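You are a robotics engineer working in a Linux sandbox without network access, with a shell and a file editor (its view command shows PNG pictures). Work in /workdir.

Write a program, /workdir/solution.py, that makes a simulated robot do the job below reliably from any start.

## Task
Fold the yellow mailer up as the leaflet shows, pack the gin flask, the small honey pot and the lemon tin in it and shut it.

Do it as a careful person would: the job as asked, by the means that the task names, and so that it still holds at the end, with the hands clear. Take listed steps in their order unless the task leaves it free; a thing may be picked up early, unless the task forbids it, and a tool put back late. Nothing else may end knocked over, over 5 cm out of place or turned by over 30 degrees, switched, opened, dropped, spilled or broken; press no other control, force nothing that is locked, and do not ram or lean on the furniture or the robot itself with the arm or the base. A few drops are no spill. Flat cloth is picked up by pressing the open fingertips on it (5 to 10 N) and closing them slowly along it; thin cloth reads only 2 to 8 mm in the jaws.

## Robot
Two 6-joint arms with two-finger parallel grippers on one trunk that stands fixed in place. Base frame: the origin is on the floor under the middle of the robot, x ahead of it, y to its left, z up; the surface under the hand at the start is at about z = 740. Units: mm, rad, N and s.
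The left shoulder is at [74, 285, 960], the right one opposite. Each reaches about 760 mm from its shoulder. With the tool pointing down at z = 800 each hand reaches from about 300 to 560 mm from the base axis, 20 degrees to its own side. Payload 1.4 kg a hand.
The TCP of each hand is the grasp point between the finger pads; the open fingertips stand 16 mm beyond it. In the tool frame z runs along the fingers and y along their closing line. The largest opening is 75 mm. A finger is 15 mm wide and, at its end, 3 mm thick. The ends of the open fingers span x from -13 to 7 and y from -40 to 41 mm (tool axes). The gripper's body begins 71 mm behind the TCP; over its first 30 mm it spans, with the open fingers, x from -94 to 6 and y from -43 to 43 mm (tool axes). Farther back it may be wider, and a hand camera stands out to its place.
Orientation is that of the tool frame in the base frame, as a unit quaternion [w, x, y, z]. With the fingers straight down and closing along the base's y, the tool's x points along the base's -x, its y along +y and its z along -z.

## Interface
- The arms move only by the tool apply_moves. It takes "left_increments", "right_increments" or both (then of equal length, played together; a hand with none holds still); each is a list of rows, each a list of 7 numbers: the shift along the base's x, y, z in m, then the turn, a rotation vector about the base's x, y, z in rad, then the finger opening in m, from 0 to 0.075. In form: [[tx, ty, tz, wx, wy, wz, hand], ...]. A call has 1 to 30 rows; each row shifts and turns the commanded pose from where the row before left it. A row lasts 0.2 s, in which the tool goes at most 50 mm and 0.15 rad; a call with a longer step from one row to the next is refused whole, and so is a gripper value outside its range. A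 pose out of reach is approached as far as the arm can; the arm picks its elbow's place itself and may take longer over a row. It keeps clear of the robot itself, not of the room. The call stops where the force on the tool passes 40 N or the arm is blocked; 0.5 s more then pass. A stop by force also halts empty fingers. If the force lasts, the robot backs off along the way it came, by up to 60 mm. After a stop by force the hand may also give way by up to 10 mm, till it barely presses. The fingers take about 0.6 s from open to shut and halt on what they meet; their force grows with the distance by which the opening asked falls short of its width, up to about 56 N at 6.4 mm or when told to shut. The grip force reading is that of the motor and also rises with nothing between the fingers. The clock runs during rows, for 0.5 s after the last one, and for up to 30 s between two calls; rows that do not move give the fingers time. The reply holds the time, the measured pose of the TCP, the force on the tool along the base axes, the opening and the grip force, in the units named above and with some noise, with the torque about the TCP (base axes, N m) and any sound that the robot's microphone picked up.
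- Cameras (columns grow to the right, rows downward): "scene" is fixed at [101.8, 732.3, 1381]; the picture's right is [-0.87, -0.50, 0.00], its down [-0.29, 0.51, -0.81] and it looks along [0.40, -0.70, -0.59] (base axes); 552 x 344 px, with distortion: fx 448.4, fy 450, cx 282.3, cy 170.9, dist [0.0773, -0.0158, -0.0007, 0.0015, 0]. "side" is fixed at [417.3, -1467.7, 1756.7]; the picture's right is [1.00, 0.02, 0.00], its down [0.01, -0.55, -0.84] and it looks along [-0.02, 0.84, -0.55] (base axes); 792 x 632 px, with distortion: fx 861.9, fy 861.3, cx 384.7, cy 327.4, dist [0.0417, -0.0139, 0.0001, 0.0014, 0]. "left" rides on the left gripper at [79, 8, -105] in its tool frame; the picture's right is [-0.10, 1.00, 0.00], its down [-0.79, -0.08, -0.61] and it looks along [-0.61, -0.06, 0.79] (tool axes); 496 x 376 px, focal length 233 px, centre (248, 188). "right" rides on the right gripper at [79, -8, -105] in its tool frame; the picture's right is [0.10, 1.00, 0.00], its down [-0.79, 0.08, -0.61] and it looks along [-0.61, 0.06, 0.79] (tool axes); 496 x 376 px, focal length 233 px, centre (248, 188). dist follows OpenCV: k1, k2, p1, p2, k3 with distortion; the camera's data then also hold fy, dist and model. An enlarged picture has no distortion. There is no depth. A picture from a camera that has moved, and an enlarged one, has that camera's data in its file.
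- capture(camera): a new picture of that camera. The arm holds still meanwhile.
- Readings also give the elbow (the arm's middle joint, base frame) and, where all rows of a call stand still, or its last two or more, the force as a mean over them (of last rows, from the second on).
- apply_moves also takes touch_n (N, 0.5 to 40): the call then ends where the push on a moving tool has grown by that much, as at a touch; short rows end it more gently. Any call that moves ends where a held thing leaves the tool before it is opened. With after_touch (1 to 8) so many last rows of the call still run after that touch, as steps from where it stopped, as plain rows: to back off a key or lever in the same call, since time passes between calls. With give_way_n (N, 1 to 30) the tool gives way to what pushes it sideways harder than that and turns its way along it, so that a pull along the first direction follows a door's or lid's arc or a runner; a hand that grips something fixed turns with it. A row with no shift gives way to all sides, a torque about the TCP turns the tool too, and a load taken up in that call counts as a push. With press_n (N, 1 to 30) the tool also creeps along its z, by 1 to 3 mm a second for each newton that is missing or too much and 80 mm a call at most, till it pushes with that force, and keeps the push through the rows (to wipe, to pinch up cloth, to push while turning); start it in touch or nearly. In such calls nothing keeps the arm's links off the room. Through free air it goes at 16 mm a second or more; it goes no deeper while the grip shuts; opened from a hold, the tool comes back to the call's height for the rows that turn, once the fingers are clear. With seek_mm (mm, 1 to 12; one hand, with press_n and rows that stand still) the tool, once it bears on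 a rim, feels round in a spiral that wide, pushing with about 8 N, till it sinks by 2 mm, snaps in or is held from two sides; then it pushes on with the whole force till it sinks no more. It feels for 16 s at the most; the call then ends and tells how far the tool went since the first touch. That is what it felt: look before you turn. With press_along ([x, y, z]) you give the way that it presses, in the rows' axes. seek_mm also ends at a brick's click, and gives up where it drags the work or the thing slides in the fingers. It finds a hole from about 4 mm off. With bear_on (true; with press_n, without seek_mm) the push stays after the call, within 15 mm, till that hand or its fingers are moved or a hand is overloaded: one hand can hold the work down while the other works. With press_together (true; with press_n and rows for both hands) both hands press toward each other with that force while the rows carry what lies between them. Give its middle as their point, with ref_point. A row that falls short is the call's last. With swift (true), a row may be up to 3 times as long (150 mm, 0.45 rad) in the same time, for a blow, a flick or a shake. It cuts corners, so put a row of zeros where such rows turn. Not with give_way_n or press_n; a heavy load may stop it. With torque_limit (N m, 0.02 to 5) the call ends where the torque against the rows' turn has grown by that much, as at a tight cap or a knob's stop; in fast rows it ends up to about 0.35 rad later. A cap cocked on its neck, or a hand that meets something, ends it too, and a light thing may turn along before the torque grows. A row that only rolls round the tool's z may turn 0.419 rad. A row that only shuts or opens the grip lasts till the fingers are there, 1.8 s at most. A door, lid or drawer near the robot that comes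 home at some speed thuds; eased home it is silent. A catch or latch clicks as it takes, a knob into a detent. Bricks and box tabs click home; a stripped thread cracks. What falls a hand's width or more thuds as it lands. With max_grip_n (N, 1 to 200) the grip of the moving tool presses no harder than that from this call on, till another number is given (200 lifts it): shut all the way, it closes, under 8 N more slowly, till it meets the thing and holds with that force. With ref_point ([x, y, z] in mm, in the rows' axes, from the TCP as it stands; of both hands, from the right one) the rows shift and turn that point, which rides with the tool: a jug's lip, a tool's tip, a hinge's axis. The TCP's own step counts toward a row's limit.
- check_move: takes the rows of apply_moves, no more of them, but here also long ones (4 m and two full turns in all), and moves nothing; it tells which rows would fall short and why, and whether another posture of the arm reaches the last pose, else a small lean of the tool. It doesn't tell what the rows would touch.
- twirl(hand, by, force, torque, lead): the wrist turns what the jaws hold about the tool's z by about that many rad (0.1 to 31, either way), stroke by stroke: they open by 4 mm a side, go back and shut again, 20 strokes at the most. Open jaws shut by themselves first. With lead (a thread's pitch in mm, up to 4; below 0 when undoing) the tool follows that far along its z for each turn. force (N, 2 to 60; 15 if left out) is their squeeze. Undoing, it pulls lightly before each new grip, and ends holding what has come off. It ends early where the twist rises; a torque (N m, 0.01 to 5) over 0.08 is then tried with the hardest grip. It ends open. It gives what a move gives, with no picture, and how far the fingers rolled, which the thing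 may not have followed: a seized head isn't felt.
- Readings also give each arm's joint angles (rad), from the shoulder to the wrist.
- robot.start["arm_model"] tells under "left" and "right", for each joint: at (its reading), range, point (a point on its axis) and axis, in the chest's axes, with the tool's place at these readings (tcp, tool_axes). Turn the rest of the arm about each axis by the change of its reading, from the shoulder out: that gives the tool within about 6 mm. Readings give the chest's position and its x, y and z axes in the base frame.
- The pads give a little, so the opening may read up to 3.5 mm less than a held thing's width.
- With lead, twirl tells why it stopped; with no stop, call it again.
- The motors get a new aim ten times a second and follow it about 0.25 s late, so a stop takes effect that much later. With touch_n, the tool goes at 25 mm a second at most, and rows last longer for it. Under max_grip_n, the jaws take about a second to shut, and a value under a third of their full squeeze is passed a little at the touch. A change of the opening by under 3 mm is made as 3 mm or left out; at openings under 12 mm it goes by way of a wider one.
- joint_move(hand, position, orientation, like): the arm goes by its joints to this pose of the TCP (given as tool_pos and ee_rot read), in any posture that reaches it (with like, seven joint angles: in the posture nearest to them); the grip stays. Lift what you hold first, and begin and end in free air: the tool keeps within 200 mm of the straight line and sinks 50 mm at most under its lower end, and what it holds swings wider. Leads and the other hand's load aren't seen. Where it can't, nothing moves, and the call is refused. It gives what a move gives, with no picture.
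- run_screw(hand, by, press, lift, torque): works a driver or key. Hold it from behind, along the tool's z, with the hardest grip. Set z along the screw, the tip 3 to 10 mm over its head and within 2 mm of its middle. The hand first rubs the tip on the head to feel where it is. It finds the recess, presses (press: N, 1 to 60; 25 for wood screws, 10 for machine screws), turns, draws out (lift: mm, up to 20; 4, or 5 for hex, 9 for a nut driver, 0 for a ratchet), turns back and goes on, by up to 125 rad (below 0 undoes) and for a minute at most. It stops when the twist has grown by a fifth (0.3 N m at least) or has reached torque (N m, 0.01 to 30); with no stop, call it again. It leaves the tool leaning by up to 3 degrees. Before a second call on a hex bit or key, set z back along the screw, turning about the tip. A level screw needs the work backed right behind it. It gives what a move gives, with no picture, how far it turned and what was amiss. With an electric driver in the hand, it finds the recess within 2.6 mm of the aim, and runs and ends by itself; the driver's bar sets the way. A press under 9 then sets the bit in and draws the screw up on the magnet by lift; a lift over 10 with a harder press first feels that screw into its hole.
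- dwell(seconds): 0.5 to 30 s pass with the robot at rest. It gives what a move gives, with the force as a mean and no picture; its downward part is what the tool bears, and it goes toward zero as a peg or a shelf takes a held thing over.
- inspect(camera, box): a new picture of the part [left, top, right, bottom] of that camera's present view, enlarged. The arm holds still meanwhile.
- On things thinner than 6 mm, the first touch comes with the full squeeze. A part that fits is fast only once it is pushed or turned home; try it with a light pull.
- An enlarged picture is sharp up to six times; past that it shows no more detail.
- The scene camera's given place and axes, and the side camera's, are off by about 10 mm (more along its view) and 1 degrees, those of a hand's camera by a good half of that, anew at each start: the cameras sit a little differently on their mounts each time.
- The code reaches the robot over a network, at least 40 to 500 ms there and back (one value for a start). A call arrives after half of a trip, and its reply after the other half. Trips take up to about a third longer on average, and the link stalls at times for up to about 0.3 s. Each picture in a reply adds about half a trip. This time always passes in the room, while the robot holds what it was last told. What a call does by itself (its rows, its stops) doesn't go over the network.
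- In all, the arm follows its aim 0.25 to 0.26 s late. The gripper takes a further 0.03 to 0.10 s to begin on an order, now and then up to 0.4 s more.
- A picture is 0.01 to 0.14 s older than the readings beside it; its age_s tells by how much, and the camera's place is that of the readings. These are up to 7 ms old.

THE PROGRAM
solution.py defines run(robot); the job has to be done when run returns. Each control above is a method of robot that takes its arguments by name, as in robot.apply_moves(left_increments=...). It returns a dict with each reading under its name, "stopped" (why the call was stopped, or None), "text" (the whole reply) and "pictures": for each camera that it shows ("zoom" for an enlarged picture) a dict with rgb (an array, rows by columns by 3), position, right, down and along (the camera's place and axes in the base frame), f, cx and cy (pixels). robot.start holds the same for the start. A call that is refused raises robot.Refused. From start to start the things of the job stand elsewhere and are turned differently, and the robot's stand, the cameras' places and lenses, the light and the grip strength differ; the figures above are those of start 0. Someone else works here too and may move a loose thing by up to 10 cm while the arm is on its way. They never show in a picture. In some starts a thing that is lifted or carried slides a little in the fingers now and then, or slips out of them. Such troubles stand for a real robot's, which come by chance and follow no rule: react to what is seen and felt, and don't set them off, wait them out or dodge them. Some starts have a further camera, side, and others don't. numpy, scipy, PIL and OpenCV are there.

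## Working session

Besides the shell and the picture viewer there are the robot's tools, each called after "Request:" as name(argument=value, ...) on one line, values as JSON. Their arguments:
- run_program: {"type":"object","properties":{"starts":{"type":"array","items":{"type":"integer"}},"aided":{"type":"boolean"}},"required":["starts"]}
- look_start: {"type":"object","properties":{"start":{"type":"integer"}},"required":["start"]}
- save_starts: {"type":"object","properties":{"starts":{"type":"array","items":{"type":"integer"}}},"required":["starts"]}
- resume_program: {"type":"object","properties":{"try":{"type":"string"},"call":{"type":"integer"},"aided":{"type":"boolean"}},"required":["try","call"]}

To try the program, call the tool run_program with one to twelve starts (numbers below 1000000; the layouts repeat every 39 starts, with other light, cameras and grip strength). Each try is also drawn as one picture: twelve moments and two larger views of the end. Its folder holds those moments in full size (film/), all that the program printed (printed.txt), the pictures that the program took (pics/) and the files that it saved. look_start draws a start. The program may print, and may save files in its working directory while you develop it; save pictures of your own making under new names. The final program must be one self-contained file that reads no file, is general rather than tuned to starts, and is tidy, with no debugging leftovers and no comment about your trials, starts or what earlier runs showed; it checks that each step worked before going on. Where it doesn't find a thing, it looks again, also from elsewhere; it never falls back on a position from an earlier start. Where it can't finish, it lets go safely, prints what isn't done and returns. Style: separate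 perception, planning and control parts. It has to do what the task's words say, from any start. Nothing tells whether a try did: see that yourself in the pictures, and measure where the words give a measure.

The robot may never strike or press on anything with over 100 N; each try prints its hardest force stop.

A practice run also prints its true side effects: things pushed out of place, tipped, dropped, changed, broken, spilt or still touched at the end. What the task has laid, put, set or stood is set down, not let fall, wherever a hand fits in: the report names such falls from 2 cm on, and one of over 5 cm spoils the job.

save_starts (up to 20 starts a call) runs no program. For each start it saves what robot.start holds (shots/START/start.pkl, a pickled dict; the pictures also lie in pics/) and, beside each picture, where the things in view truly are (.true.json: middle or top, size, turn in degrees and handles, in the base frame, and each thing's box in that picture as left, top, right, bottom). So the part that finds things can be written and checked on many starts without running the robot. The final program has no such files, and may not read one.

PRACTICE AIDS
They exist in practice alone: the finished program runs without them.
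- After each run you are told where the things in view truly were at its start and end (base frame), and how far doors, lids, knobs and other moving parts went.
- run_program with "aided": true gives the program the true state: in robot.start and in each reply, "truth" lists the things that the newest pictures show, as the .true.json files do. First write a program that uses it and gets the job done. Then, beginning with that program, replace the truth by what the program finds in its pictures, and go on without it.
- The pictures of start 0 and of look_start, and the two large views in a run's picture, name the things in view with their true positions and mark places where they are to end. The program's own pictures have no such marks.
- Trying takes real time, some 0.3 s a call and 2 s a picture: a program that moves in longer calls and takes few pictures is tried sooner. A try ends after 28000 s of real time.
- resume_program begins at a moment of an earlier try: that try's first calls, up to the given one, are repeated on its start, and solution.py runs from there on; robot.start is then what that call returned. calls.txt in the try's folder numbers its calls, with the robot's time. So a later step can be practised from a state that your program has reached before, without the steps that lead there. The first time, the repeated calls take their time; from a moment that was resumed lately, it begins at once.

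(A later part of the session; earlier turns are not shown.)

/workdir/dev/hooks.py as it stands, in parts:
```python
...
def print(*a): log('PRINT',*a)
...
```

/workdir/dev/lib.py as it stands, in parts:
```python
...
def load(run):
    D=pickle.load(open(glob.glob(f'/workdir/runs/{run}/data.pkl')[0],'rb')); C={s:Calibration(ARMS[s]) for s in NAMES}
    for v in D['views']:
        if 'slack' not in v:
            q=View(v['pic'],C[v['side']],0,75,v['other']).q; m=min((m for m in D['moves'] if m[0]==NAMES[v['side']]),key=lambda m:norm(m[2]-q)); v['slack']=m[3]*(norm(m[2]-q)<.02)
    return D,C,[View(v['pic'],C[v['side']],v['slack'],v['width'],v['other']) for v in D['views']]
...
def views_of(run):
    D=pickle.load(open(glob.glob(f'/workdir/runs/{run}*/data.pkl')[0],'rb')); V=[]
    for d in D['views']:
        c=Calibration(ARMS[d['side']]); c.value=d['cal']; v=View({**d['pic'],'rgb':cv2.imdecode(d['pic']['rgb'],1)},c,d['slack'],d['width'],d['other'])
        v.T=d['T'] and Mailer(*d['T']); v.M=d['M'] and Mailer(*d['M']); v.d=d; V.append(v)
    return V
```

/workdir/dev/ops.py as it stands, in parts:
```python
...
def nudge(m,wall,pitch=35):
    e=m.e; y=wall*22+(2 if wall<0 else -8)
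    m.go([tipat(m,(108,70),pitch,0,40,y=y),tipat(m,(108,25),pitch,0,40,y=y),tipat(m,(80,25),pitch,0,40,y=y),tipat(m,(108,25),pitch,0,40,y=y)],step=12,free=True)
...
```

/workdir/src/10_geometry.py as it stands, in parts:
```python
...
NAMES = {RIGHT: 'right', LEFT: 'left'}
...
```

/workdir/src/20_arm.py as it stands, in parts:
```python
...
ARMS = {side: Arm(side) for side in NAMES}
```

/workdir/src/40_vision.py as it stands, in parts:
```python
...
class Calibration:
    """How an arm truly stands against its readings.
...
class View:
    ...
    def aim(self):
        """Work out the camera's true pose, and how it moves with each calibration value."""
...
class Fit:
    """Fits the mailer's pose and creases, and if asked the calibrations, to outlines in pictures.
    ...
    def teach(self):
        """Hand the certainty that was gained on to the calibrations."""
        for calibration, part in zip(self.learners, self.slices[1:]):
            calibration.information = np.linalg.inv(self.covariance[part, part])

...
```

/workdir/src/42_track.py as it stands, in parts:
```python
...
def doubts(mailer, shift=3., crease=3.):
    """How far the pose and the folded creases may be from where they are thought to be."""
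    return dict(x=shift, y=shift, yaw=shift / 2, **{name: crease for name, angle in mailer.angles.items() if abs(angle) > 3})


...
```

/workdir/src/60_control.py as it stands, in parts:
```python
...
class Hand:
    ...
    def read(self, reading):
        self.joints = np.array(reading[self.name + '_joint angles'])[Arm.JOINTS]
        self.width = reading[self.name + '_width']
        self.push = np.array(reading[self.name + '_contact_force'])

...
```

Request:
run_program(starts=[12,26,29], aided=true)

```text
start 12: the program ran to its end; ended at 221 s after 81 calls; force stops 0; side effects: none; picture: runs/104_start12/film.png
truly, at the start (base frame, mm): yellow mailer middle [394.0, 69.0, 741.0], turned -101.0 degrees; gin flask middle [431.0, 491.0, 751.0], turned -18.0 degrees; yellow mailer inside top [398.0, 69.0, 743.0], turned -101.0 degrees; small honey pot middle [466.0, -341.0, 756.0], turned 50.0 degrees; lemon tin middle [426.0, -219.0, 749.0], turned -16.0 degrees; yellow mailer right inner wall middle [360.0, -114.0, 741.0], turned to 0.0 degrees (shut 90.0, open 0.0); yellow mailer right wall top middle [366.0, -83.0, 741.0], turned to 0.0 degrees (shut 90.0, open 0.0); yellow mailer right outer wall middle [372.0, -51.0, 741.0], turned to -0.0 degrees (shut 90.0, open 0.0); yellow mailer right back ear middle [453.0, -57.0, 741.0], turned to 0.0 degrees (shut 90.0, open 0.0); yellow mailer right front ear middle [293.0, -27.0, 741.0], turned to -0.0 degrees (shut 90.0, open 0.0); yellow mailer left front ear middle [335.0, 196.0, 741.0], turned to -0.0 degrees (shut 90.0, open 0.0); yellow mailer front wall middle [313.0, 85.0, 741.0], turned to -0.0 degrees (shut 90.0, open 0.0); yellow mailer left outer wall middle [417.0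, 190.0, 741.0], turned to -0.0 degrees (shut 90.0, open 0.0); yellow mailer left wall top middle [423.0, 222.0, 741.0], turned to 0.0 degrees (shut 90.0, open 0.0); yellow mailer right lid wing middle [537.0, -63.0, 741.0], turned to 0.0 degrees (shut 90.0, open 0.0); yellow mailer left inner wall middle [429.0, 253.0, 741.0], turned to 0.0 degrees (shut 90.0, open 0.0)
truly, at the end (base frame, mm): yellow mailer middle [394.0, 69.0, 742.0], turned -101.0 degrees; gin flask middle [431.0, 491.0, 751.0], turned -18.0 degrees; yellow mailer inside top [398.0, 69.0, 743.0], turned -101.0 degrees; small honey pot middle [466.0, -341.0, 756.0], turned 50.0 degrees; lemon tin middle [495.0, -203.0, 749.0], turned -21.0 degrees; yellow mailer right inner wall middle [360.0, -114.0, 742.0], turned to -0.0 degrees (shut 90.0, open 0.0); yellow mailer right wall top middle [366.0, -83.0, 742.0], turned to -0.0 degrees (shut 90.0, open 0.0); yellow mailer right lid wing middle [537.0, -63.0, 742.0], turned to 0.0 degrees (shut 90.0, open 0.0); yellow mailer right outer wall middle [372.0, -51.0, 742.0], turned to 0.0 degrees (shut 90.0, open 0.0); yellow mailer right back ear middle [458.0, -32.0, 765.0], turned to 96.0 degrees (shut 90.0, open 0.0); yellow mailer right front ear middle [293.0, -27.0, 742.0], turned to 0.0 degrees (shut 90.0, open 0.0); yellow mailer back wall middle [476.0, 54.0, 742.0], turned to 0.0 degrees (shut 90.0, open 0.0); yellow mailer lid middle [556.0, 39.0, 742.0], turned to -0.0 degrees (shut 90.0, open 0.0); yellow mailer left front ear middle [335.0, 196.0, 742.0], turned to 0.0 degrees (shut 90.0, open 0.0); yellow mailer left inner wall middle [429.0, 253.0, 742.0], turned to -0.0 degrees (shut 90.0, open 0.0); yellow mailer left wall top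 middle [423.0, 222.0, 742.0], turned to -0.0 degrees (shut 90.0, open 0.0)
truly, parts that move: yellow mailer right inner wall turns from 90 (shut) to 0 (open) degrees: 0 at the start, 0 to 0 on the way, -0 at the end; yellow mailer right wall top turns from 90 (shut) to 0 (open) degrees: 0 at the start, 0 to 0 on the way, -0 at the end; yellow mailer right outer wall turns from 90 (shut) to 0 (open) degrees: -0 at the start, -0 to -0 on the way, 0 at the end; yellow mailer right back ear turns from 90 (shut) to 0 (open) degrees: 0 at the start, 0 to 172 on the way, 96 at the end; yellow mailer right front ear turns from 90 (shut) to 0 (open) degrees: -0 at the start, -0 to -0 on the way, 0 at the end; yellow mailer left front ear turns from 90 (shut) to 0 (open) degrees: -0 at the start, -0 to -0 on the way, 0 at the end; yellow mailer front wall turns from 90 (shut) to 0 (open) degrees: -0 at the start, -0 to -0 on the way, 0 at the end; yellow mailer left outer wall turns from 90 (shut) to 0 (open) degrees: -0 at the start, -0 to -0 on the way, 0 at the end

start 26: the program ran to its end; ended at 1093 s after 440 calls; force stops 0; side effects: kit box left back ear is still touched; picture: runs/104_start26/film.png
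truly, at the start (base frame, mm): yellow mailer middle [440.0, -12.0, 741.0], turned -90.0 degrees; gin flask middle [458.0, 438.0, 751.0], turned 159.0 degrees; yellow mailer inside top [444.0, -12.0, 743.0], turned -90.0 degrees; small honey pot middle [481.0, -294.0, 756.0], turned 135.0 degrees; lemon tin middle [652.0, -184.0, 749.0], turned -98.0 degrees; yellow mailer right front ear middle [359.0, -126.0, 741.0], turned to -0.0 degrees (shut 90.0, open 0.0); yellow mailer left front ear middle [357.0, 101.0, 741.0], turned to -0.0 degrees (shut 90.0, open 0.0); yellow mailer right outer wall middle [441.0, -135.0, 741.0], turned to -0.0 degrees (shut 90.0, open 0.0); yellow mailer right wall top middle [441.0, -167.0, 741.0], turned to 0.0 degrees (shut 90.0, open 0.0); yellow mailer front wall middle [357.0, -13.0, 741.0], turned to -0.0 degrees (shut 90.0, open 0.0); yellow mailer right inner wall middle [441.0, -199.0, 741.0], turned to 0.0 degrees (shut 90.0, open 0.0); yellow mailer left outer wall middle [439.0, 110.0, 741.0], turned to -0.0 degrees (shut 90.0, open 0.0); yellow mailer left wall top middle [439.0, 143.0, 741.0], turned to 0.0 degrees (shut 90.0, open 0.0); yellow mailer left inner wall middle [439.0, 175.0, 741.0], turned to 0.0 degrees (shut 90.0, open 0.0); yellow mailer right back ear middle [522.0, -125.0, 741.0], turned to 0.0 degrees (shut 90.0, open 0.0); yellow mailer back wall middle [523.0, -12.0, 741.0], turned to -0.0 degrees (shut 90.0, open 0.0)
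truly, at the end (base frame, mm): yellow mailer middle [410.0, -6.0, 742.0], turned -88.0 degrees; gin flask middle [458.0, 438.0, 751.0], turned 159.0 degrees; yellow mailer inside top [414.0, -6.0, 743.0], turned -88.0 degrees; small honey pot middle [481.0, -294.0, 756.0], turned 135.0 degrees; lemon tin middle [394.0, -379.0, 749.0], turned -98.0 degrees; yellow mailer left back ear middle [436.0, 89.0, 768.0], turned to 79.0 degrees (shut 90.0, open 0.0); yellow mailer left outer wall middle [405.0, 116.0, 742.0], turned to 0.4 degrees (shut 90.0, open 0.0); yellow mailer right front ear middle [360.0, -98.0, 778.0], turned to 89.4 degrees (shut 90.0, open 0.0); yellow mailer left wall top middle [404.0, 148.0, 743.0], turned to 14.7 degrees (shut 90.0, open 0.0); yellow mailer left lid wing middle [456.0, 99.0, 852.0], turned to 0.4 degrees (shut 90.0, open 0.0); yellow mailer left front ear middle [354.0, 82.0, 778.0], turned to 89.9 degrees (shut 90.0, open 0.0); yellow mailer back wall middle [463.0, -4.0, 771.0], turned to 91.9 degrees (shut 90.0, open 0.0); yellow mailer left inner wall middle [403.0, 178.0, 753.0], turned to 3.5 degrees (shut 90.0, open 0.0); yellow mailer front wall middle [338.0, -9.0, 764.0], turned to 51.0 degrees (shut 90.0, open 0.0); yellow mailer right back ear middle [442.0, -95.0, 769.0], turned to 90.5 degrees (shut 90.0, open 0.0); yellow mailer right lid wing middle [464.0, -108.0, 853.0], turned to 0.0 degrees (shut 90.0, open 0.0)
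truly, parts that move: yellow mailer right front ear turns from 90 (shut) to 0 (open) degrees: -0 at the start, -0 to 172 on the way, 89.4 at the end; yellow mailer left front ear turns from 90 (shut) to 0 (open) degrees: -0 at the start, -0 to 172 on the way, 89.9 at the end; yellow mailer right outer wall turns from 90 (shut) to 0 (open) degrees: -0 at the start, -0.2 to 2.9 on the way, 0.1 at the end; yellow mailer right wall top turns from 90 (shut) to 0 (open) degrees: 0 at the start, -0.1 to 40.7 on the way, 15.2 at the end; yellow mailer front wall turns from 90 (shut) to 0 (open) degrees: -0 at the start, -0.1 to 92.5 on the way, 51 at the end; yellow mailer right inner wall turns from 90 (shut) to 0 (open) degrees: 0 at the start, 0 to 22.1 on the way, 5.8 at the end; yellow mailer left outer wall turns from 90 (shut) to 0 (open) degrees: -0 at the start, -0 to 4 on the way, 0.4 at the end; yellow mailer left wall top turns from 90 (shut) to 0 (open) degrees: 0 at the start, -0.1 to 38.9 on the way, 14.7 at the end

start 29: the program ran to its end; ended at 683 s after 291 calls; force stops 0; side effects: kit box left back ear is still touched; kit box right inner is still touched; kit box left front ear is still touched; picture: runs/104_start29/film.png
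truly, at the start (base frame, mm): yellow mailer middle [401.0, -20.0, 741.0], turned -76.0 degrees; gin flask middle [346.0, 313.0, 751.0], turned -55.0 degrees; yellow mailer inside top [405.0, -19.0, 743.0], turned -76.0 degrees; small honey pot middle [472.0, -344.0, 756.0], turned 55.0 degrees; lemon tin middle [394.0, -281.0, 749.0], turned 110.0 degrees; yellow mailer left front ear middle [295.0, 71.0, 741.0], turned to -0.0 degrees (shut 90.0, open 0.0); yellow mailer left outer wall middle [372.0, 99.0, 741.0], turned to -0.0 degrees (shut 90.0, open 0.0); yellow mailer left wall top middle [364.0, 130.0, 741.0], turned to 0.0 degrees (shut 90.0, open 0.0); yellow mailer left inner wall middle [357.0, 161.0, 741.0], turned to 0.0 degrees (shut 90.0, open 0.0); yellow mailer right front ear middle [349.0, -150.0, 741.0], turned to -0.0 degrees (shut 90.0, open 0.0); yellow mailer front wall middle [321.0, -40.0, 741.0], turned to 0.0 degrees (shut 90.0, open 0.0); yellow mailer left back ear middle [453.0, 110.0, 741.0], turned to 0.0 degrees (shut 90.0, open 0.0); yellow mailer right inner wall middle [445.0, -201.0, 741.0], turned to 0.0 degrees (shut 90.0, open 0.0); yellow mailer right wall top middle [438.0, -170.0, 741.0], turned to 0.0 degrees (shut 90.0, open 0.0); yellow mailer right outer wall middle [430.0, -139.0, 741.0], turned to -0.0 degrees (shut 90.0, open 0.0); yellow mailer back wall middle [482.0, 0.0, 741.0], turned to -0.0 degrees (shut 90.0, open 0.0)
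truly, at the end (base frame, mm): yellow mailer middle [406.0, -28.0, 742.0], turned -89.0 degrees; gin flask middle [346.0, 313.0, 751.0], turned -55.0 degrees; yellow mailer inside top [410.0, -28.0, 743.0], turned -89.0 degrees; small honey pot middle [472.0, -344.0, 756.0], turned 55.0 degrees; lemon tin middle [384.0, -404.0, 749.0], turned 110.0 degrees; yellow mailer left back ear middle [435.0, 66.0, 769.0], turned to 81.2 degrees (shut 90.0, open 0.0); yellow mailer right outer wall middle [408.0, -121.0, 771.0], turned to 89.7 degrees (shut 90.0, open 0.0); yellow mailer right inner wall middle [408.0, -109.0, 776.0], turned to 109.9 degrees (shut 90.0, open 0.0); yellow mailer right wall top middle [408.0, -118.0, 802.0], turned to 57.4 degrees (shut 90.0, open 0.0); yellow mailer right back ear middle [439.0, -117.0, 770.0], turned to 89.9 degrees (shut 90.0, open 0.0); yellow mailer right front ear middle [379.0, -119.0, 769.0], turned to 89.9 degrees (shut 90.0, open 0.0); yellow mailer left outer wall middle [403.0, 94.0, 742.0], turned to 0.9 degrees (shut 90.0, open 0.0); yellow mailer left front ear middle [375.0, 61.0, 768.0], turned to 90.7 degrees (shut 90.0, open 0.0); yellow mailer left wall top middle [403.0, 127.0, 743.0], turned to 11.6 degrees (shut 90.0, open 0.0); yellow mailer left lid wing middle [459.0, 77.0, 853.0], turned to 0.1 degrees (shut 90.0, open 0.0); yellow mailer right lid wing middle [463.0, -130.0, 853.0], turned to 0.0 degrees (shut 90.0, open 0.0)
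truly, parts that move: yellow mailer left front ear turns from 90 (shut) to 0 (open) degrees: -0 at the start, -0 to 172 on the way, 90.7 at the end; yellow mailer left outer wall turns from 90 (shut) to 0 (open) degrees: -0 at the start, -0.1 to 3.3 on the way, 0.9 at the end; yellow mailer left wall top turns from 90 (shut) to 0 (open) degrees: 0 at the start, 0 to 32.8 on the way, 11.6 at the end; yellow mailer left inner wall turns from 90 (shut) to 0 (open) degrees: 0 at the start, 0 to 21.9 on the way, 5.9 at the end; yellow mailer right front ear turns from 90 (shut) to 0 (open) degrees: -0 at the start, -0 to 172 on the way, 89.9 at the end; yellow mailer front wall turns from 90 (shut) to 0 (open) degrees: 0 at the start, 0 to 92.5 on the way, 91.6 at the end; yellow mailer left back ear turns from 90 (shut) to 0 (open) degrees: 0 at the start, 0 to 172 on the way, 81.2 at the end; yellow mailer right inner wall turns from 90 (shut) to 0 (open) degrees: 0 at the start, 0 to 119.4 on the way, 109.9 at the end
```

```bash
cd /workdir; tail -8 runs/104_start12/log.txt | cut -c1-200; echo; grep -v "^  \. .* scoop" runs/104_start26/log.txt | cut -c1-150 | tail -22;  echo; grep -v "^  \. .* scoop" runs/104_start29/log.txt | cut -c1-150 | tail -32; grep -h scoop runs/104_start29/log.txt | grep ",[0-9] lag" | cut -c1-80
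```

```text
  . 56 scoop r 118,79,7 lag 3,-1,-4 w36.4 
  . 58 scoop r 104,79,39 lag -8,-1,7 w36.3  beR=44
 75 v27 STOCK q0.95 [389.  79. -99.] err[-0.  -0.5  0.2]  | beR=96
75 DO park s=1 n=tin g=[15. 10.] t=[ 380. -375.] y=15.0 0.5s
80 STOP stopped in row 6 (right hand): the held thing left the tool; the commanded pose is now the measured one [] pick:1774<park:1790
PRINT Setback while trying to crease the ears and flaps: the fingers missed the tin.
   at ['park:1790', 'pick:1775', 'require:1493'] beR=96
END calls 81 cpu 7 clock 220.7

  319 v84 look scoop r q0.82/44 d[-0.1  0.8  0.3] tip[0. 0. 0.] err[0.4 1.4 0.1] 
 332 v86 STOCK q0.97 [446. -10. -89.] err[ 1.2 -0.3 -0.2] tR=22/15 iR=-0/6 | feR=95 beR=96 tR=15 iR=6 feL=95 beL=96
332 DO crease_flap s=-1 p=0 0.0s
  334 v87 look press_base r q0.89/198 d[-1.6  0.4  0.1] tip[ 0.   0.  -0.1] err[-0.4  0.2 -0. ] 
  337 v88 look scoop l q0.89/89 d[ 0.6  1.9 -0.2] tip[-0.1 -0.1  0.1] err[ 0.2  2.  -0.2] 
 347 v90 STOCK q0.97 [446. -10. -89.] err[ 1.2 -0.1 -0.2]  | feR=95 beR=96 tR=15 iR=6 feL=95 beL=96 tL=15 iL=3
347 DO slide_by_ear s=1 e=1 f=1 w=-1 p=10 p=[410.   0. -90.] 0.2s
  350 v91 look pinch_ear r q0.97/188 d[ 0.2  0.5 -0. ] tip[-0. -0. -0.] err[ 1.4  0.4 -0.1] 
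  356 v92 look drag r q0.93/123 d[-0.8  3.7  0.3] tip[0. 0. 0.] err[0.8 1.  0.7] 
 370 v98 STOCK q0.98 [413.   1. -90.] err[0.6 0.3 0.3]  | feR=89 beR=96 tR=15 iR=6 feL=95 beL=96 tL=15 iL=3
370 DO crease_front_wall s=-1 s=[(-20, 46), (-14, 94)] 0.1s
  373 v99 look pinch_ear r q0.94/224 d[ 0.9 -0.6 -0.1] tip[-0.1  0.  -0.1] err[ 1.5 -0.2  0.2] 
  383 v100 look pinch_ear l q0.92/208 d[-1.8  1.1  0. ] tip[ 0.2 -0.1 -0. ] err[-0.3  0.8 -0.3] 
 407 v106 STOCK q0.97 [418.  -1. -90.] err[-0.  -0.1 -0.2]  | front=46 feR=89 beR=96 tR=15 iR=6 feL=90 beL=96 tL=15 iL=3
407 DO lock_first_side s=1 s=[(45, 43), (52, 90)] s=25 0.2s
  410 v107 look pinch_ear r q0.94/124 d[-0.8  2.4  0.1] tip[ 0.  -0.1 -0.1] err[-0.8  2.3 -0.2] 
  420 v108 look pinch_ear l q0.15/3 d[0.6 0.  0.1] tip[0. 0. 0.] err[ 0.8 10.3  0.1] 
  428 v109 look stand_wall r q0.93/117 d[  1.2 -10.   -0. ] tip[-0.6  0.5  0.2] err[ 1.   0.4 -0.1] 
  440 v110 look stand_wall r q0.85/79 d[2.3 4.2 2. ] tip[0. 0. 0.] err[ 1.3  0.5 -0.4] 
PRINT Setback while trying to lock the first side: the front wall did not stay up.
   at ['lock_first_side:2029', 'stand_walls:1952', 'require:1493'] front=51 back=92 feR=89 beR=90 tR=15 iR=6 feL=90 beL=79 tL=15 iL=4
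END calls 440 cpu 23 clock None

 181 v50 STOCK q0.98 [407. -23. -89.] err[-0.3  0.  -0.2]  | feR=90 beR=96 tR=18 feL=95 tL=12 iL=6
181 DO crease_ear s=-1 e=-1 f=1 w=1 p=0 0.1s
  183 v51 look press_base r q0.92/201 d[-0.3  0.5 -0.1] tip[ 0. -0. -0.] err[-0.6  0.5 -0.3] 
  187 v52 look scoop l q0.92/60 d[0.3 2.5 0.4] tip[-0.   0.1  0.4] err[-0.3  2.  -0. ] 
 200 v54 STOCK q0.97 [407. -23. -89.] err[-0.1 -1.  -0.3]  | feR=90 beR=96 tR=18 feL=95 beL=95 tL=12 iL=6
200 DO crease_front_wall s=-1 s=[(-20, 46), (-14, 94)] 0.1s
  203 v55 look pinch_ear r q0.95/231 d[ 0.8  0.5 -0.2] tip[-0.1  0.   0. ] err[ 0.7 -0.5 -0.6] 
  211 v56 look pinch_ear l q0.92/258 d[-0.4  0.1  0.2] tip[ 0.1  0.  -0.2] err[-0.7 -0.4 -0.3] 
 227 v58 STOCK q0.98 [408. -25. -89.] err[ 0.4  0.1 -0.2]  | front=46 feR=90 beR=96 tR=18 feL=90 beL=95 tL=12 iL=6
227 DO lock_first_side s=1 s=[(45, 43), (52, 90)] s=25 0.3s
  230 v59 look pinch_ear r q0.93/136 d[-0.2  2.2 -0. ] tip[ 0.  -0.  -0.1] err[ 0.1  2.2 -0.3] 
  240 v60 look pinch_ear l q0.95/60 d[ 1.2 -6.4  0.7] tip[-0.2  0.2  0. ] err[0.4 3.8 0.3] 
  249 v61 look stand_wall r q0.91/116 d[ 0.6 -4.4 -0.4] tip[-0.1  0.2 -0.1] err[ 1.  -0.5 -0.2] 
  261 v62 look stand_wall r q0.86/148 d[ 1.7 -2.4  1.7] tip[0. 0. 0.] err[ 1.7 -3.   0.5] 
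  264 v63 look crease_sid r q0.87/122 d[-0.6  2.   1.3] tip[-0.1 -0.3 -0.5] err[1.2 0.  2.6] 
  . 267 crease_s r 185,-1,28 lag -1,1,-1 w44.5 box -0,-1,-3 front=91 back=90 beR=90 feL=91 beL=81
  . 268 crease_s r 170,-2,60 lag -2,2,-0 w44.5  oR=9 tR=28 iR=7
  . 269 crease_s r 149,0,84 lag -4,0,0 w44.5  oR=20 tR=37 iR=10
  . 270 crease_s r 118,1,100 lag -0,-1,-1 w44.5  oR=38 tR=45 iR=13
  . 271 crease_s r 78,3,109 lag 1,-3,-4 w44.5  oR=64 iR=12
  . 272 crease_s r 38,4,100 lag 2,-4,-4 w44.5  oR=89
  . 273 crease_s r 29,4,81 lag 2,-4,-3 w44.5  oR=90 tR=65 iR=15
  . 274 crease_s r 29,3,61 lag -1,-3,-2 w44.5  tR=69 iR=40
  . 275 crease_s r 134,-7,88 lag -3,7,8 w44.5  oR=46 tR=35 iR=17
  . 276 crease_s r 155,-25,125 lag -3,-1,1 w44.5 
  278 v64 look roll_side r q0.89/114 d[ 0.1 -2.2  0.1] tip[ 0.   0.1 -0. ] err[ 0.5 -0.1  3.1] tR=51/35 iR=4/17
  . 281 roll_sid r 76,-1,47 lag 4,1,-3 w58.6  oR=90 tR=64 iR=29
  . 282 roll_sid r 79,4,27 lag 0,-3,-3 w30.4  tR=67 iR=87
291 STOP None ["right hand out of reach, approached as far as the arm can: row 1 (row 1: the arm can't take that pose from this posture; short by 0.0 
PRINT Setback while trying to lock the first side: a row fell short.
   at ['lock_first_side:2032', 'roll_side:1995', 'squeeze_side:2010', 'move:1616'] front=92 back=90 feR=90 beR=90 oR=90 tR=57 iR=110 feL=91 beL=81 tL=
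END calls 291 cpu 16 clock 682.8
  . 72 scoop r 116,-79,5 lag 5,1,-2 w36.0 box -3,1,0
  . 107 scoop r 118,78,7 lag 4,-0,-4 w36.2 box -1,-3,-0 feR=90 beR=2
  . 126 scoop l -118,-77,5 lag -3,-1,-3 w36.5 box -0,-1,0 beR=96
  . 144 scoop r 192,-0,5 lag 4,0,-3 w36.2  feL=96
  . 159 scoop l -192,1,6 lag -4,-1,-3 w36.5  tR=18 iR=2
  . 189 scoop l -117,79,5 lag -5,-1,-3 w36.5  tL=12 iL=6
```

```bash
cd /workdir; grep STOP runs/104_start29/log.txt; sed -n 63,102p dev/ops.py | cut -c1-260; sed -n 1,60p src/20_arm.py | grep -n -i "limit\|RANGE" 
```

```text
291 STOP None ["right hand out of reach, approached as far as the arm can: row 1 (row 1: the arm can't take that pose from this posture; short by 0.0 mm and 0.052 rad)"] squeeze_side:2010<roll_side:1995<lock_first_side:2032
def onin(al,be,ga,r,off=1.5):
    Q,t=panel_frames({'outR':al,'topR':be,'inR':ga})['inR']; return (Q@[158.2+r,0,-off]+t)[[0,2]],Q[:,2]
def tipat(m,P,pitch,roll,w,inner=False,y=-4,**kw):
    """lowest end corner of the outer (or inner) finger's pad at P=(x,z)"""
    return W(m.B(P[0],y,P[1]),TR(m,pitch,roll),w,at=np.array([5.*(pitch>10),(1 if inner else -1)*m.s*w/2,16]),**kw)
def strad(m,O,I,pitch,**kw):
    d=np.array(I,float)-O; return tipat(m,O,pitch,np.degrees(np.arctan2(d[1],-d[0])),np.hypot(*d),**kw)
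def pass_a(m,pitch=35):
    e=m.e; P=[k+m.k for k in('out','top','in')]+['front','back']; b0=e.A[P[1]]
    def fn(k): p,n=onin(*k[:4]); return tipat(m,p,pitch,k[4],k[5]),m.V(*n)
    m.go([W(m.B(170,-50,110),TR(m,pitch,20),44),tipat(m,(232,40),pitch,42,44),tipat(m,(226,5),pitch,42,44)],free=True); e.settle(m.h)
    m.go([tipat(m,(208,5),pitch,42,44),fn((0,14,0,42,42,44))[0]],step=6); e.show(m.h,'under',P)
    f=follow(e,m.h,fn,keys([(0,14,0,42,42,44),(10,36,3,39,42,44),(45,42,6,36,35,44),(90,48,8,36,25,44),(92,92,10,36,15,44)],[1,2,2,2]),P,0.3)
    m.go([fn(k)[0] for k in keys([(92,90,10,36,15,44),(42,35,0,36,35,44)],6)]+[W(F=(0,0,0))],step=15)
    m.go(away(e,m.h,45)); e.show(m.h,'off',P)
def pass_b(m,pitch=35):
    e=m.e; P=[k+m.k for k in('out','top','in')]+['front','back']; a0=[e.A[k] for k in P[:3]]
    I=lambda *k: onin(*k,2.5)[0]
    lead=lambda *k,**kw: strad(m,I(*k)+[48,-34],I(*k),pitch,**kw)
    w=lead(a0[0]-10,a0[1]-8,0,34); m.go([W(w.p+[0,0,35],w.R,w.w,at=w.at),w],free=True); e.settle(m.h)
    m.go([lead(*k,34,F=m.V(-1,0,-1)) for k in keys([(a0[0],a0[1],0),(88,80,6)],3)],step=6); e.show(m.h,'lead',P)
    m.go([strad(m,(95,o),I(*k),pitch,F=m.V(-1,0,-2)) for o,k in [(30,(90,85,6,35)),(30,(90,95,12,36)),(28,(90,97,25,38)),(26,(90,97,40,40)),(22,(90,95,58,43))]],step=6); e.show(m.h,58,P)
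    G=lambda roll,w,**kw: tipat(m,(97,18),pitch,roll,w,**kw)
    m.go(G(-5,26,F=(0,0,0)),hold=2); e.show(m.h,26,P)
    m.go(G(-5,14),hold=1); m.go(W(w=0),hold=3); e.show(m.h,'shut',P); e.mark('shut')
    seat(m)
def seat(m):
    e=m.e; P=[k+m.k for k in('out','top','in')]+['front','back']
    m.go(W(w=0),hold=3,max_grip_n=10); e.show(m.h,'light',P); e.log(e.r[m.h+'_gripper_force'])
    for F in(8,14,20): m.go(W(F=(0,0,-F)),hold=1); e.show(m.h,F,P)
    m.go(W(F=(0,0,0)),max_grip_n=200)
    m.go(W(w=26),hold=3); e.show(m.h,'open',P); e.sync()
    m.go([W(m.B(90,-10,45),m.R(0,35,0),26),W(m.B(90,-10,75))]); e.show(m.h,'off',P)
    m.go([W(m.B(90,0,72),m.R(0,35,0),0)],hold=3); m.go([W(m.B(90,0,61)),W(F=(0,0,-13))],step=5,hold=2); e.show(m.h,'press',P)
    m.go([W(F=(0,0,0)),W(m.B(90,0,72))]); e.show(m.h,'done',P)
def holdwall(m,pitch=35):
    e=m.e; m.go([W(m.B(90,-10,75),m.R(0,pitch,0),30)],hold=2); m.go([W(m.B(90,-4,36))],step=12); m.go(W(w=0),hold=3); m.go(W(F=(0,0,-5)))
def nudge(m,wall,pitch=35):
    e=m.e; y=wall*22+(2 if wall<0 else -8)
    m.go([tipat(m,(108,70),pitch,0,40,y=y),tipat(m,(108,25),pitch,0,40,y=y),tipat(m,(80,25),pitch,0,40,y=y),tipat(m,(108,25),pitch,0,40,y=y)],step=12,free=True)
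```

```bash
cd /workdir; cat dev/show.py; sed -n 18,24p runs/104_start12/log.txt | cut -c1-150; python3 dev/show.py 104_start12 m1.2 27 28
```

```text
# show.py run k i j ... : views with the true (t) or believed (m) outline or none (n)
exec(open('/workdir/dev/lib.py').read())
V=views_of(sys.argv[1]); k=float(sys.argv[2][1:]); I=list(map(int,sys.argv[3:]))
sheet([draw(V[i],{'t':V[i].T,'m':V[i].M,'n':None}[sys.argv[2][0]],k) for i in I],min(len(I),int(1500//(496*k))))
```

View /workdir/v/a.png

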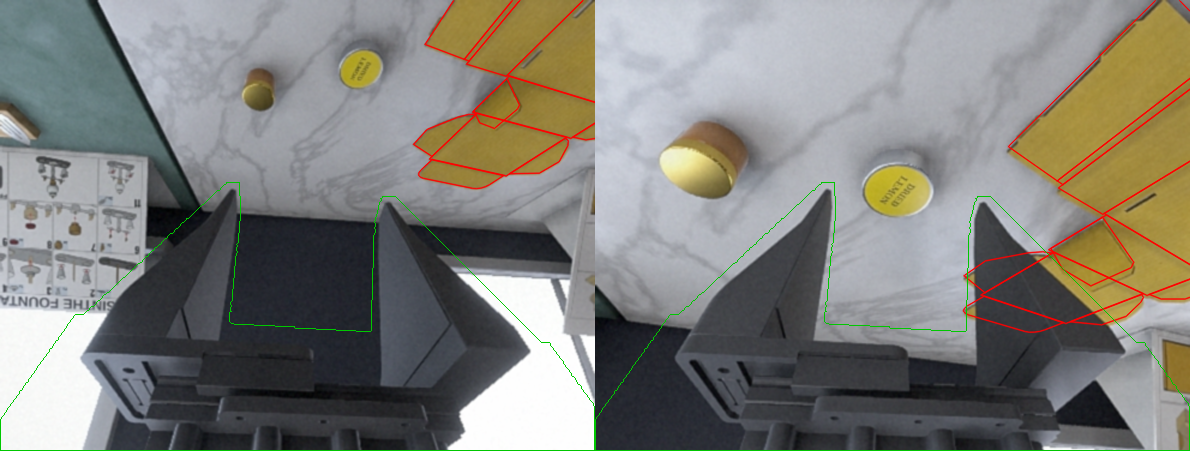

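```bash
cd /workdir; python3 - <<'E'
exec(open('/workdir/dev/lib.py').read())
V=views_of('104_start12')
for i in (3,26,27,28): print(i,V[i].d['who'][:20],{k:np.round(v[:2]) for k,v in V[i].d['things'].items()},{k:np.round(v[:2]) for k,v in V[i].d['tt'].items()})
E
cat src/20_arm.py | sed -n 1,200p | grep -v "^$" | cut -c1-170; cat src/45_find.py | sed -n '/^class Colours/,$p'
```

```text
3 sweep_counter:1669<s {} {}
26 sweep_counter:1669<s {'flask': array([417., 499.]), 'pot': array([ 473., -327.])} {'flask': array([414., 502.]), 'pot': array([ 473., -329.]), 'tin': array([ 429., -208.])}
27 sweep_counter:1669<s {'flask': array([417., 499.]), 'pot': array([ 473., -327.])} {'flask': array([414., 502.]), 'pot': array([ 473., -329.]), 'tin': array([ 429., -208.])}
28 pick:1767<park:1790 {'flask': array([417., 499.]), 'pot': array([ 473., -327.])} {'flask': array([414., 502.]), 'pot': array([ 473., -329.]), 'tin': array([ 475., -198.])}
# ======================================================================================
# Models: the robot
# ======================================================================================
TIP = 16.0
OPEN = 75.0
TRUNK = Block('trunk', vec(0, 0, 638), vec(150, 420, 200))
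def hull_spheres():
    """Spheres round a hand and forearm: link, finger, x, y, z, radius, and pairs in y."""
    single = [(0, 0, -44, 0, -116, 30), (0, 0, -44, 0, -151, 31), (0, 0, -44, 0, -186, 32),
              (0, 0, 87, 0, -132, 18), (0, 0, 45, 0, -132, 8), (0, 0, 10, 0, -132, 8),
              (0, 0, -85, 0, -111, 14), (1, 0, 70, 0, -76, 34), (1, 0, 35, 0, -72, 30),
              (1, 0, 65, 0, -45, 32), (1, 0, -4, 0, -3, 47), (2, 0, -45, 0, 20, 45),
              (2, 0, -100, 0, 35, 42), (2, 0, -160, 0, 40, 42)]
    paired = [(0, 1, 0, 1, -5, 5), (0, 1, -3, 2, -15, 7), (0, 1, -8, 3, -26, 11), (0, 1, -12, 5, -51, 15),
              (0, 1, -45, 8, -61, 13), (0, 1, -85, 6, -71, 12), (0, 1, -5, 10, -74, 12),
              (0, 0, -5, 28, -88, 15), (0, 0, -84, 30, -88, 15), (0, 0, -44, 28, -88, 15),
              (1, 0, 9, 8, 0, 42)]
    paired = np.array(paired, float)
    return np.vstack([single, paired, paired * [1, -1, 1, -1, 1, 1]])
HULL = hull_spheres()
RADII = HULL[:, 5]
FINGER = HULL[:, 1] != 0
GUARD = np.array([(x, s * y, z, 20.) for s in (1, -1) for x, y, z in
                  ((-1, 37, -13), (-1, 47, -50), (0, 54, -75), (-79, 55, -75), (-60, 43, -53))])
GUARDED = Block('guarded', vec(0, 0, 653), vec(156, 420, 200))
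class Arm:
    """Closed-form kinematics of one arm. Poses are those of the point between the fingertips."""
    JOINTS = [0, 1, 3, 4, 5, 6]
    LOW = vec(-2.583, -1.536, 0.035, -1.536, 0.035, -2.059)
    HIGH = vec(3.019, 2.059, 3.054, 1.536, 3.107, 2.059)
    UPPER, FORE, BEND, WRIST = 264.0, np.hypot(60, 245), np.arctan2(60, 245), 74.0
    HAND = vec(44, 0, 166.35 + TIP)
    def __init__(self, side):
        self.side = side
        self.name = NAMES[side]
        self.foot = vec(60, -300 * side, 960)
        self.flange = about(X, -90 * side)
        mount = axes(vec(-0.6092, 0.0596 * side, 0.7907), vec(0.0973 * side, 0.9953, 0))
        self.camera = vec(79.3, -7.8 * side, -104 - TIP), mount
        self.guard = np.vstack([GUARD, (85, -8 * side, -139, 25)])
    def chain(self, q):
        """Fingertip place and axes, and a point on and the direction of each joint's axis."""
        q = np.asarray(q, float)
        plane = spin(Z, self.side * q[..., 0])
        out, across = plane[..., 0], plane[..., 1]
        def link(length, angle):
            return length * (out * np.sin(angle)[..., None] + Z * np.cos(angle)[..., None])
        shoulder = self.foot + 20 * out
        elbow = shoulder + link(self.UPPER, q[..., 1])
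        knuckle = elbow + link(self.FORE, q[..., 1] + q[..., 2] - self.BEND)
        wrist = knuckle + link(self.WRIST, q[..., 1:4].sum(-1))
        head = plane @ spin(Y, q[..., 1:4].sum(-1))
        hand = head @ spin(X, self.side * q[..., 4])
        turn = hand @ spin(Y, q[..., 5]) @ self.flange
        points = np.stack([shoulder - 20 * out, shoulder, elbow, knuckle, wrist, wrist], -2)
        directions = np.stack([self.side * plane[..., 2], across, across, across,
                               self.side * head[..., 0], hand[..., 1]], -2)
        return wrist + turn @ self.HAND, turn, points, directions
    def pose(self, q):
        return self.chain(q)[:2]
    def solve(self, place, turn):
        """Joint angles for these poses, and how far (rad) the worst joint is inside its range."""
        wrist = place - turn @ self.HAND - self.foot
        heading = np.arctan2(wrist[..., 1], wrist[..., 0])
        m = spin(Z, -heading) @ turn @ self.flange.T
        pitch = np.arctan2(self.side * m[..., 0, 1], self.side * m[..., 2, 1])
        roll = np.arctan2(self.side * m[..., 1, 0], -self.side * m[..., 1, 2])
        out = norm(wrist[..., :2]) - 20 - self.WRIST * np.sin(pitch)
        up = wrist[..., 2] - self.WRIST * np.cos(pitch)
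        stretch = (out ** 2 + up ** 2 - self.UPPER ** 2 - self.FORE ** 2) / (2 * self.UPPER * self.FORE)
        bend = np.arccos(np.clip(stretch, -1, 1))
        lean = np.arctan2(out, up) - np.arctan2(self.FORE * np.sin(bend), self.UPPER + self.FORE * np.cos(bend))
        nod = (pitch - lean - bend - self.BEND + np.pi) % (2 * np.pi) - np.pi
        q = np.stack([self.side * heading, lean, bend + self.BEND, nod,
                      np.arccos(np.clip(m[..., 1, 1], -1, 1)), roll], -1)
        room = np.minimum(q - self.LOW, self.HIGH - q).min(-1)
        return q, np.minimum(np.minimum(room, 3 * (0.99 - stretch)), np.sin(q[..., 4]) - 0.15)
    def levers(self, q, point=None):
        """How each joint moves a point of the hand (by default the fingertips), in mm per rad."""
        place, _, points, directions = self.chain(q)
        return np.cross(directions, (place if point is None else point)[..., None, :] - points)
    def spheres(self, q, width):
        """Centres of the hull spheres."""
        place, turn, points, directions = self.chain(q)
        across = directions[..., 3, :]
        links = [(place, turn)]
        for along in (-self.side * directions[..., 4, :], unit(points[..., 3, :] - points[..., 2, :])):
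            links.append((points[..., 3, :], np.stack([along, across, np.cross(along, across)], -1)))
        local = HULL[:, 2:5] + np.asarray(width, float)[..., None, None] / 2 * HULL[:, 1:2] * Y
        link = HULL[:, 0].astype(int)
        origins, turns = np.stack([a for a, _ in links], -2), np.stack([b for _, b in links], -3)
        return origins[..., link, :] + (turns[..., link, :, :] @ local[..., None])[..., 0]
ARMS = {side: Arm(side) for side in NAMES}
class Colours:
    """The blue and the yellow patches of a view that belong neither to the mailer nor to the leaflet."""

    def __init__(self, view, world):
        self.view = view
        known = cv2.dilate(view.silhouette(world.mailer.outlines()) | view.cover(world.fixtures), np.ones((5, 5), 'u1'))
        ground = view.lift(np.dstack(np.meshgrid(*map(np.arange, view.light.shape[::-1]))), TABLE + 10)
        counter = world.on_counter(ground, -12) * view.seen
        self.open = counter * (1 - known)
        warmth = view.tint / (view.rgb.max(2) + 12)
        plain = warmth[(self.open > 0) & (view.light > 60)]
        warmth = warmth - (np.median(plain) if len(plain) > 500 else 0)
        cool = np.clip((-warmth - 0.09) * 25, -1, 1)
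        blue = cv2.morphologyEx(((cool > 0) * counter).astype('u1'), cv2.MORPH_CLOSE, np.ones((3, 3), 'u1'))
        for contour in cv2.findContours(blue, cv2.RETR_EXTERNAL, cv2.CHAIN_APPROX_SIMPLE)[0]:
            cv2.drawContours(blue, [contour], 0, 1, -1)
        cool = np.maximum(cool, 2 * cv2.erode(blue, np.ones((3, 3), 'u1')).astype('f4') - 1)
        self.maps = {True: cool * counter, False: np.clip((warmth - 0.16) * 12, -1, 1) * self.open}

    def candidates(self, name):
        """A thing at each patch of its colour that is large enough."""
        view, size = self.view, SIZES[name]
        _, labels, stats, middles = cv2.connectedComponentsWithStats((self.maps[name == 'flask'] > 0.3).astype('u1'))
        for label in np.flatnonzero(stats[1:, cv2.CC_STAT_AREA] > 40) + 1:
            place = view.lift(middles[label], TABLE + 0.8 * size[2])
            if 0.2 < stats[label, cv2.CC_STAT_AREA] * (view.depth(place) / view.focal) ** 2 / size[0] / size[1] < 3:
                spread = view.lift(np.argwhere(labels == label)[:, ::-1], TABLE + size[2])[:, :2]
                yaw = bearing(*np.linalg.eigh(np.cov(spread.T))[1][:, 1])
                for turn in (0, 180)[:1 + (name == 'flask')]:
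                    yield Thing(name, place[0], place[1], yaw + turn)

    def misses(self, thing):
        """Whether the view shows the thing's place clearly, and it is not there."""
        pixels = self.view.project(np.vstack(coloured_parts(thing)))
        return self.view.depth(thing.foot) > 60 and sample(self.open, pixels).mean() > 0.9 and self.match(thing)[0] < 0.1

    def match(self, thing):
        """How much of the thing's outline holds its colour, from -1 to 1; and that in mm2."""
        parts = [self.view.project(part) for part in coloured_parts(thing)]
        depth = self.view.depth(thing.foot)
        low = np.floor(np.vstack(parts).min(0)).astype(int) - 1
        size = np.ceil(np.vstack(parts).max(0)).astype(int) + 2 - low
        if depth < 60 or size.max() > 400:
            return np.zeros(2)
        mask = np.zeros(size[::-1] * 3, 'u1')
        for part in parts:
            fill(mask, cv2.convexHull(((part - low) * 3 + 1).astype('f4'))[:, 0])
        mask = cv2.resize(mask.astype('f4'), tuple(size), interpolation=cv2.INTER_AREA)
        patch = cv2.warpAffine(self.maps[thing.name == 'flask'], np.c_[np.eye(2), -low], tuple(size), flags=cv2.INTER_NEAREST)
        return (mask * patch).sum() * vec(1 / max(mask.sum(), 1), (depth / self.view.focal) ** 2)


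def polish(thing, colours):
    """Shift a thing until it matches the colours best."""
    def score(candidate):
        return sum(colour.match(candidate)[0] for colour in colours)

    best = score(thing)
    for step in (5, 2.5, 1, 0.4):
        for _ in range(6):
            moves = [replace(thing, **{key: getattr(thing, key) + sign * step})
                     for key in POSE[:2 + (thing.name == 'flask')] for sign in (1, -1)]
            values = [score(move) for move in moves]
            if max(values) <= best:
                break
            best, thing = max(values), moves[int(np.argmax(values))]
    return thing


def find_things(names, views, world):
    """The named things, as far as the views show them."""
    colours = [Colours(view, world) for view in views]
    options = []
    for name in names:
        distinct = []
        for thing in (thing for colour in colours for thing in colour.candidates(name)):
            if all(norm(thing.foot - other.foot) > 20 or name == 'flask' and abs(wrap(thing.yaw - other.yaw)) > 40
                   for other in distinct):
                distinct.append(thing)
        distinct = sorted(distinct, key=lambda thing: -sum(max(colour.match(thing)[0], 0) for colour in colours))[:4]
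        rated = [(0, None)]
        for thing in distinct:
            seeing = [colour for colour in colours if colour.match(thing)[0] > 0.05]
            thing = polish(thing, seeing)
            matches = np.array([colour.match(thing) for colour in colours])
            if matches[:, 0].max() > 0.4:
                rated.append((np.maximum(matches[:, 1], 0.2 * matches[:, 1]).sum(), thing))
        options.append(rated)
    apart = [choice for choice in itertools.product(*options)
             if all(a is None or b is None or norm(a.foot - b.foot) > 32 for (_, a), (_, b) in itertools.combinations(choice, 2))]
    best = max(apart, key=lambda choice: sum(score for score, _ in choice))
    return {thing.name: thing for _, thing in best if thing}
```

```bash
cd /workdir; head -3 runs/104_start12/log.txt | cut -c1-250; cat > /tmp/c.py <<'E'
exec(open('/workdir/dev/lib.py').read())
def tiperr(v,T):
    v.nudge=np.zeros(6); v.aim(); f=Fit(T,{k:1. for k in doubts(T)},[v],wobble=10); n=v.nudge.copy(); e=n[:3]+np.cross(n[3:],v.tip-v.place); v.nudge=np.zeros(6); v.aim()
    return e,f.found
for run in sys.argv[1:]:
    V=views_of(run); d=pickle.load(open(sorted(glob.glob(f'/workdir/runs/{run}/s*.pkl'),key=lambda f:int(f.split('/s')[-1][:-4]))[0],'rb'))
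    W=[v for v in V if v.T and v.d['who'].split(':')[0] in('scoop','pinch_ear','stand_walls','crease_side','roll_side','press_base')]
    for mode,scale in(('none',1),('learn',1),('learn',.1),('learn',.02)):
        C={s:Calibration(ARMS[s]) for s in NAMES}
        for s in C: C[s].value=d['hands'][s][2][0].copy(); P=np.diag(Calibration.SPREAD**-2); C[s].information=P+scale*(d['hands'][s][2][1]-P)
        E=[]
        for v in W:
            v.calibration=C[v.d['side']]; v.nudge=np.zeros(6); v.aim()
            if mode=='learn':
                f=Fit(v.M,doubts(v.M),[v]); v.nudge=np.zeros(6); v.aim()
                if f.quality>.7 and f.found>40: Fit(v.M,doubts(v.M),[v],learn=True).teach()
            e,n=tiperr(v,v.T)
            if n>80: E.append(e)
        E=np.array(E); print(run,mode,scale,len(E),'mean',E.mean(0),'rms',np.sqrt((E**2).mean(0)),'max',np.abs(E).max(0))
E
python3 /tmp/c.py 104_start26 104_start29
```

```text
47 SURVEY [389.1  79.3 -98.9] [ 287.  832. -495.  654.] [array([568.6, 245.5])] flask:[417. 499.]e4 pot:[ 473. -327.]e2 tin:[ 430. -206.]e2
47 DO crease_ear s=1 e=1 f=1 w=1 p=0 0.1s
  50 v20 look press_base l q0.94/149 d[2.9 0.4 0. ] tip[-0.2 -0.3 -0.1] err[2.5 0.3 0.2] 
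104_start26 none 1 19 mean [-1.1  0.3 -0.6] rms [1.4 1.3 0.9] max [2.5 2.5 1.4]
104_start26 learn 1 19 mean [-0.8  0.4 -0.4] rms [1.1 0.9 0.8] max [2.4 1.7 1.5]
104_start26 learn 0.1 20 mean [-0.4  0.5 -0.2] rms [0.9 0.9 0.7] max [2.  2.3 1.5]
104_start26 learn 0.02 19 mean [-0.   0.4 -0.1] rms [1.  1.  0.6] max [2.  2.5 1.5]
104_start29 none 1 16 mean [-0.6  0.5 -0.6] rms [1.3 2.1 1.1] max [3.3 4.7 3.2]
104_start29 learn 1 16 mean [-0.2  0.8 -0.3] rms [1.1 1.9 1. ] max [2.7 4.3 3.2]
104_start29 learn 0.1 16 mean [ 0.1  0.6 -0.2] rms [1.2 1.5 1. ] max [3.1 4.2 3. ]
104_start29 learn 0.02 16 mean [ 0.1  0.4 -0.2] rms [1.2 1.5 0.9] max [3.1 4.1 3. ]
```

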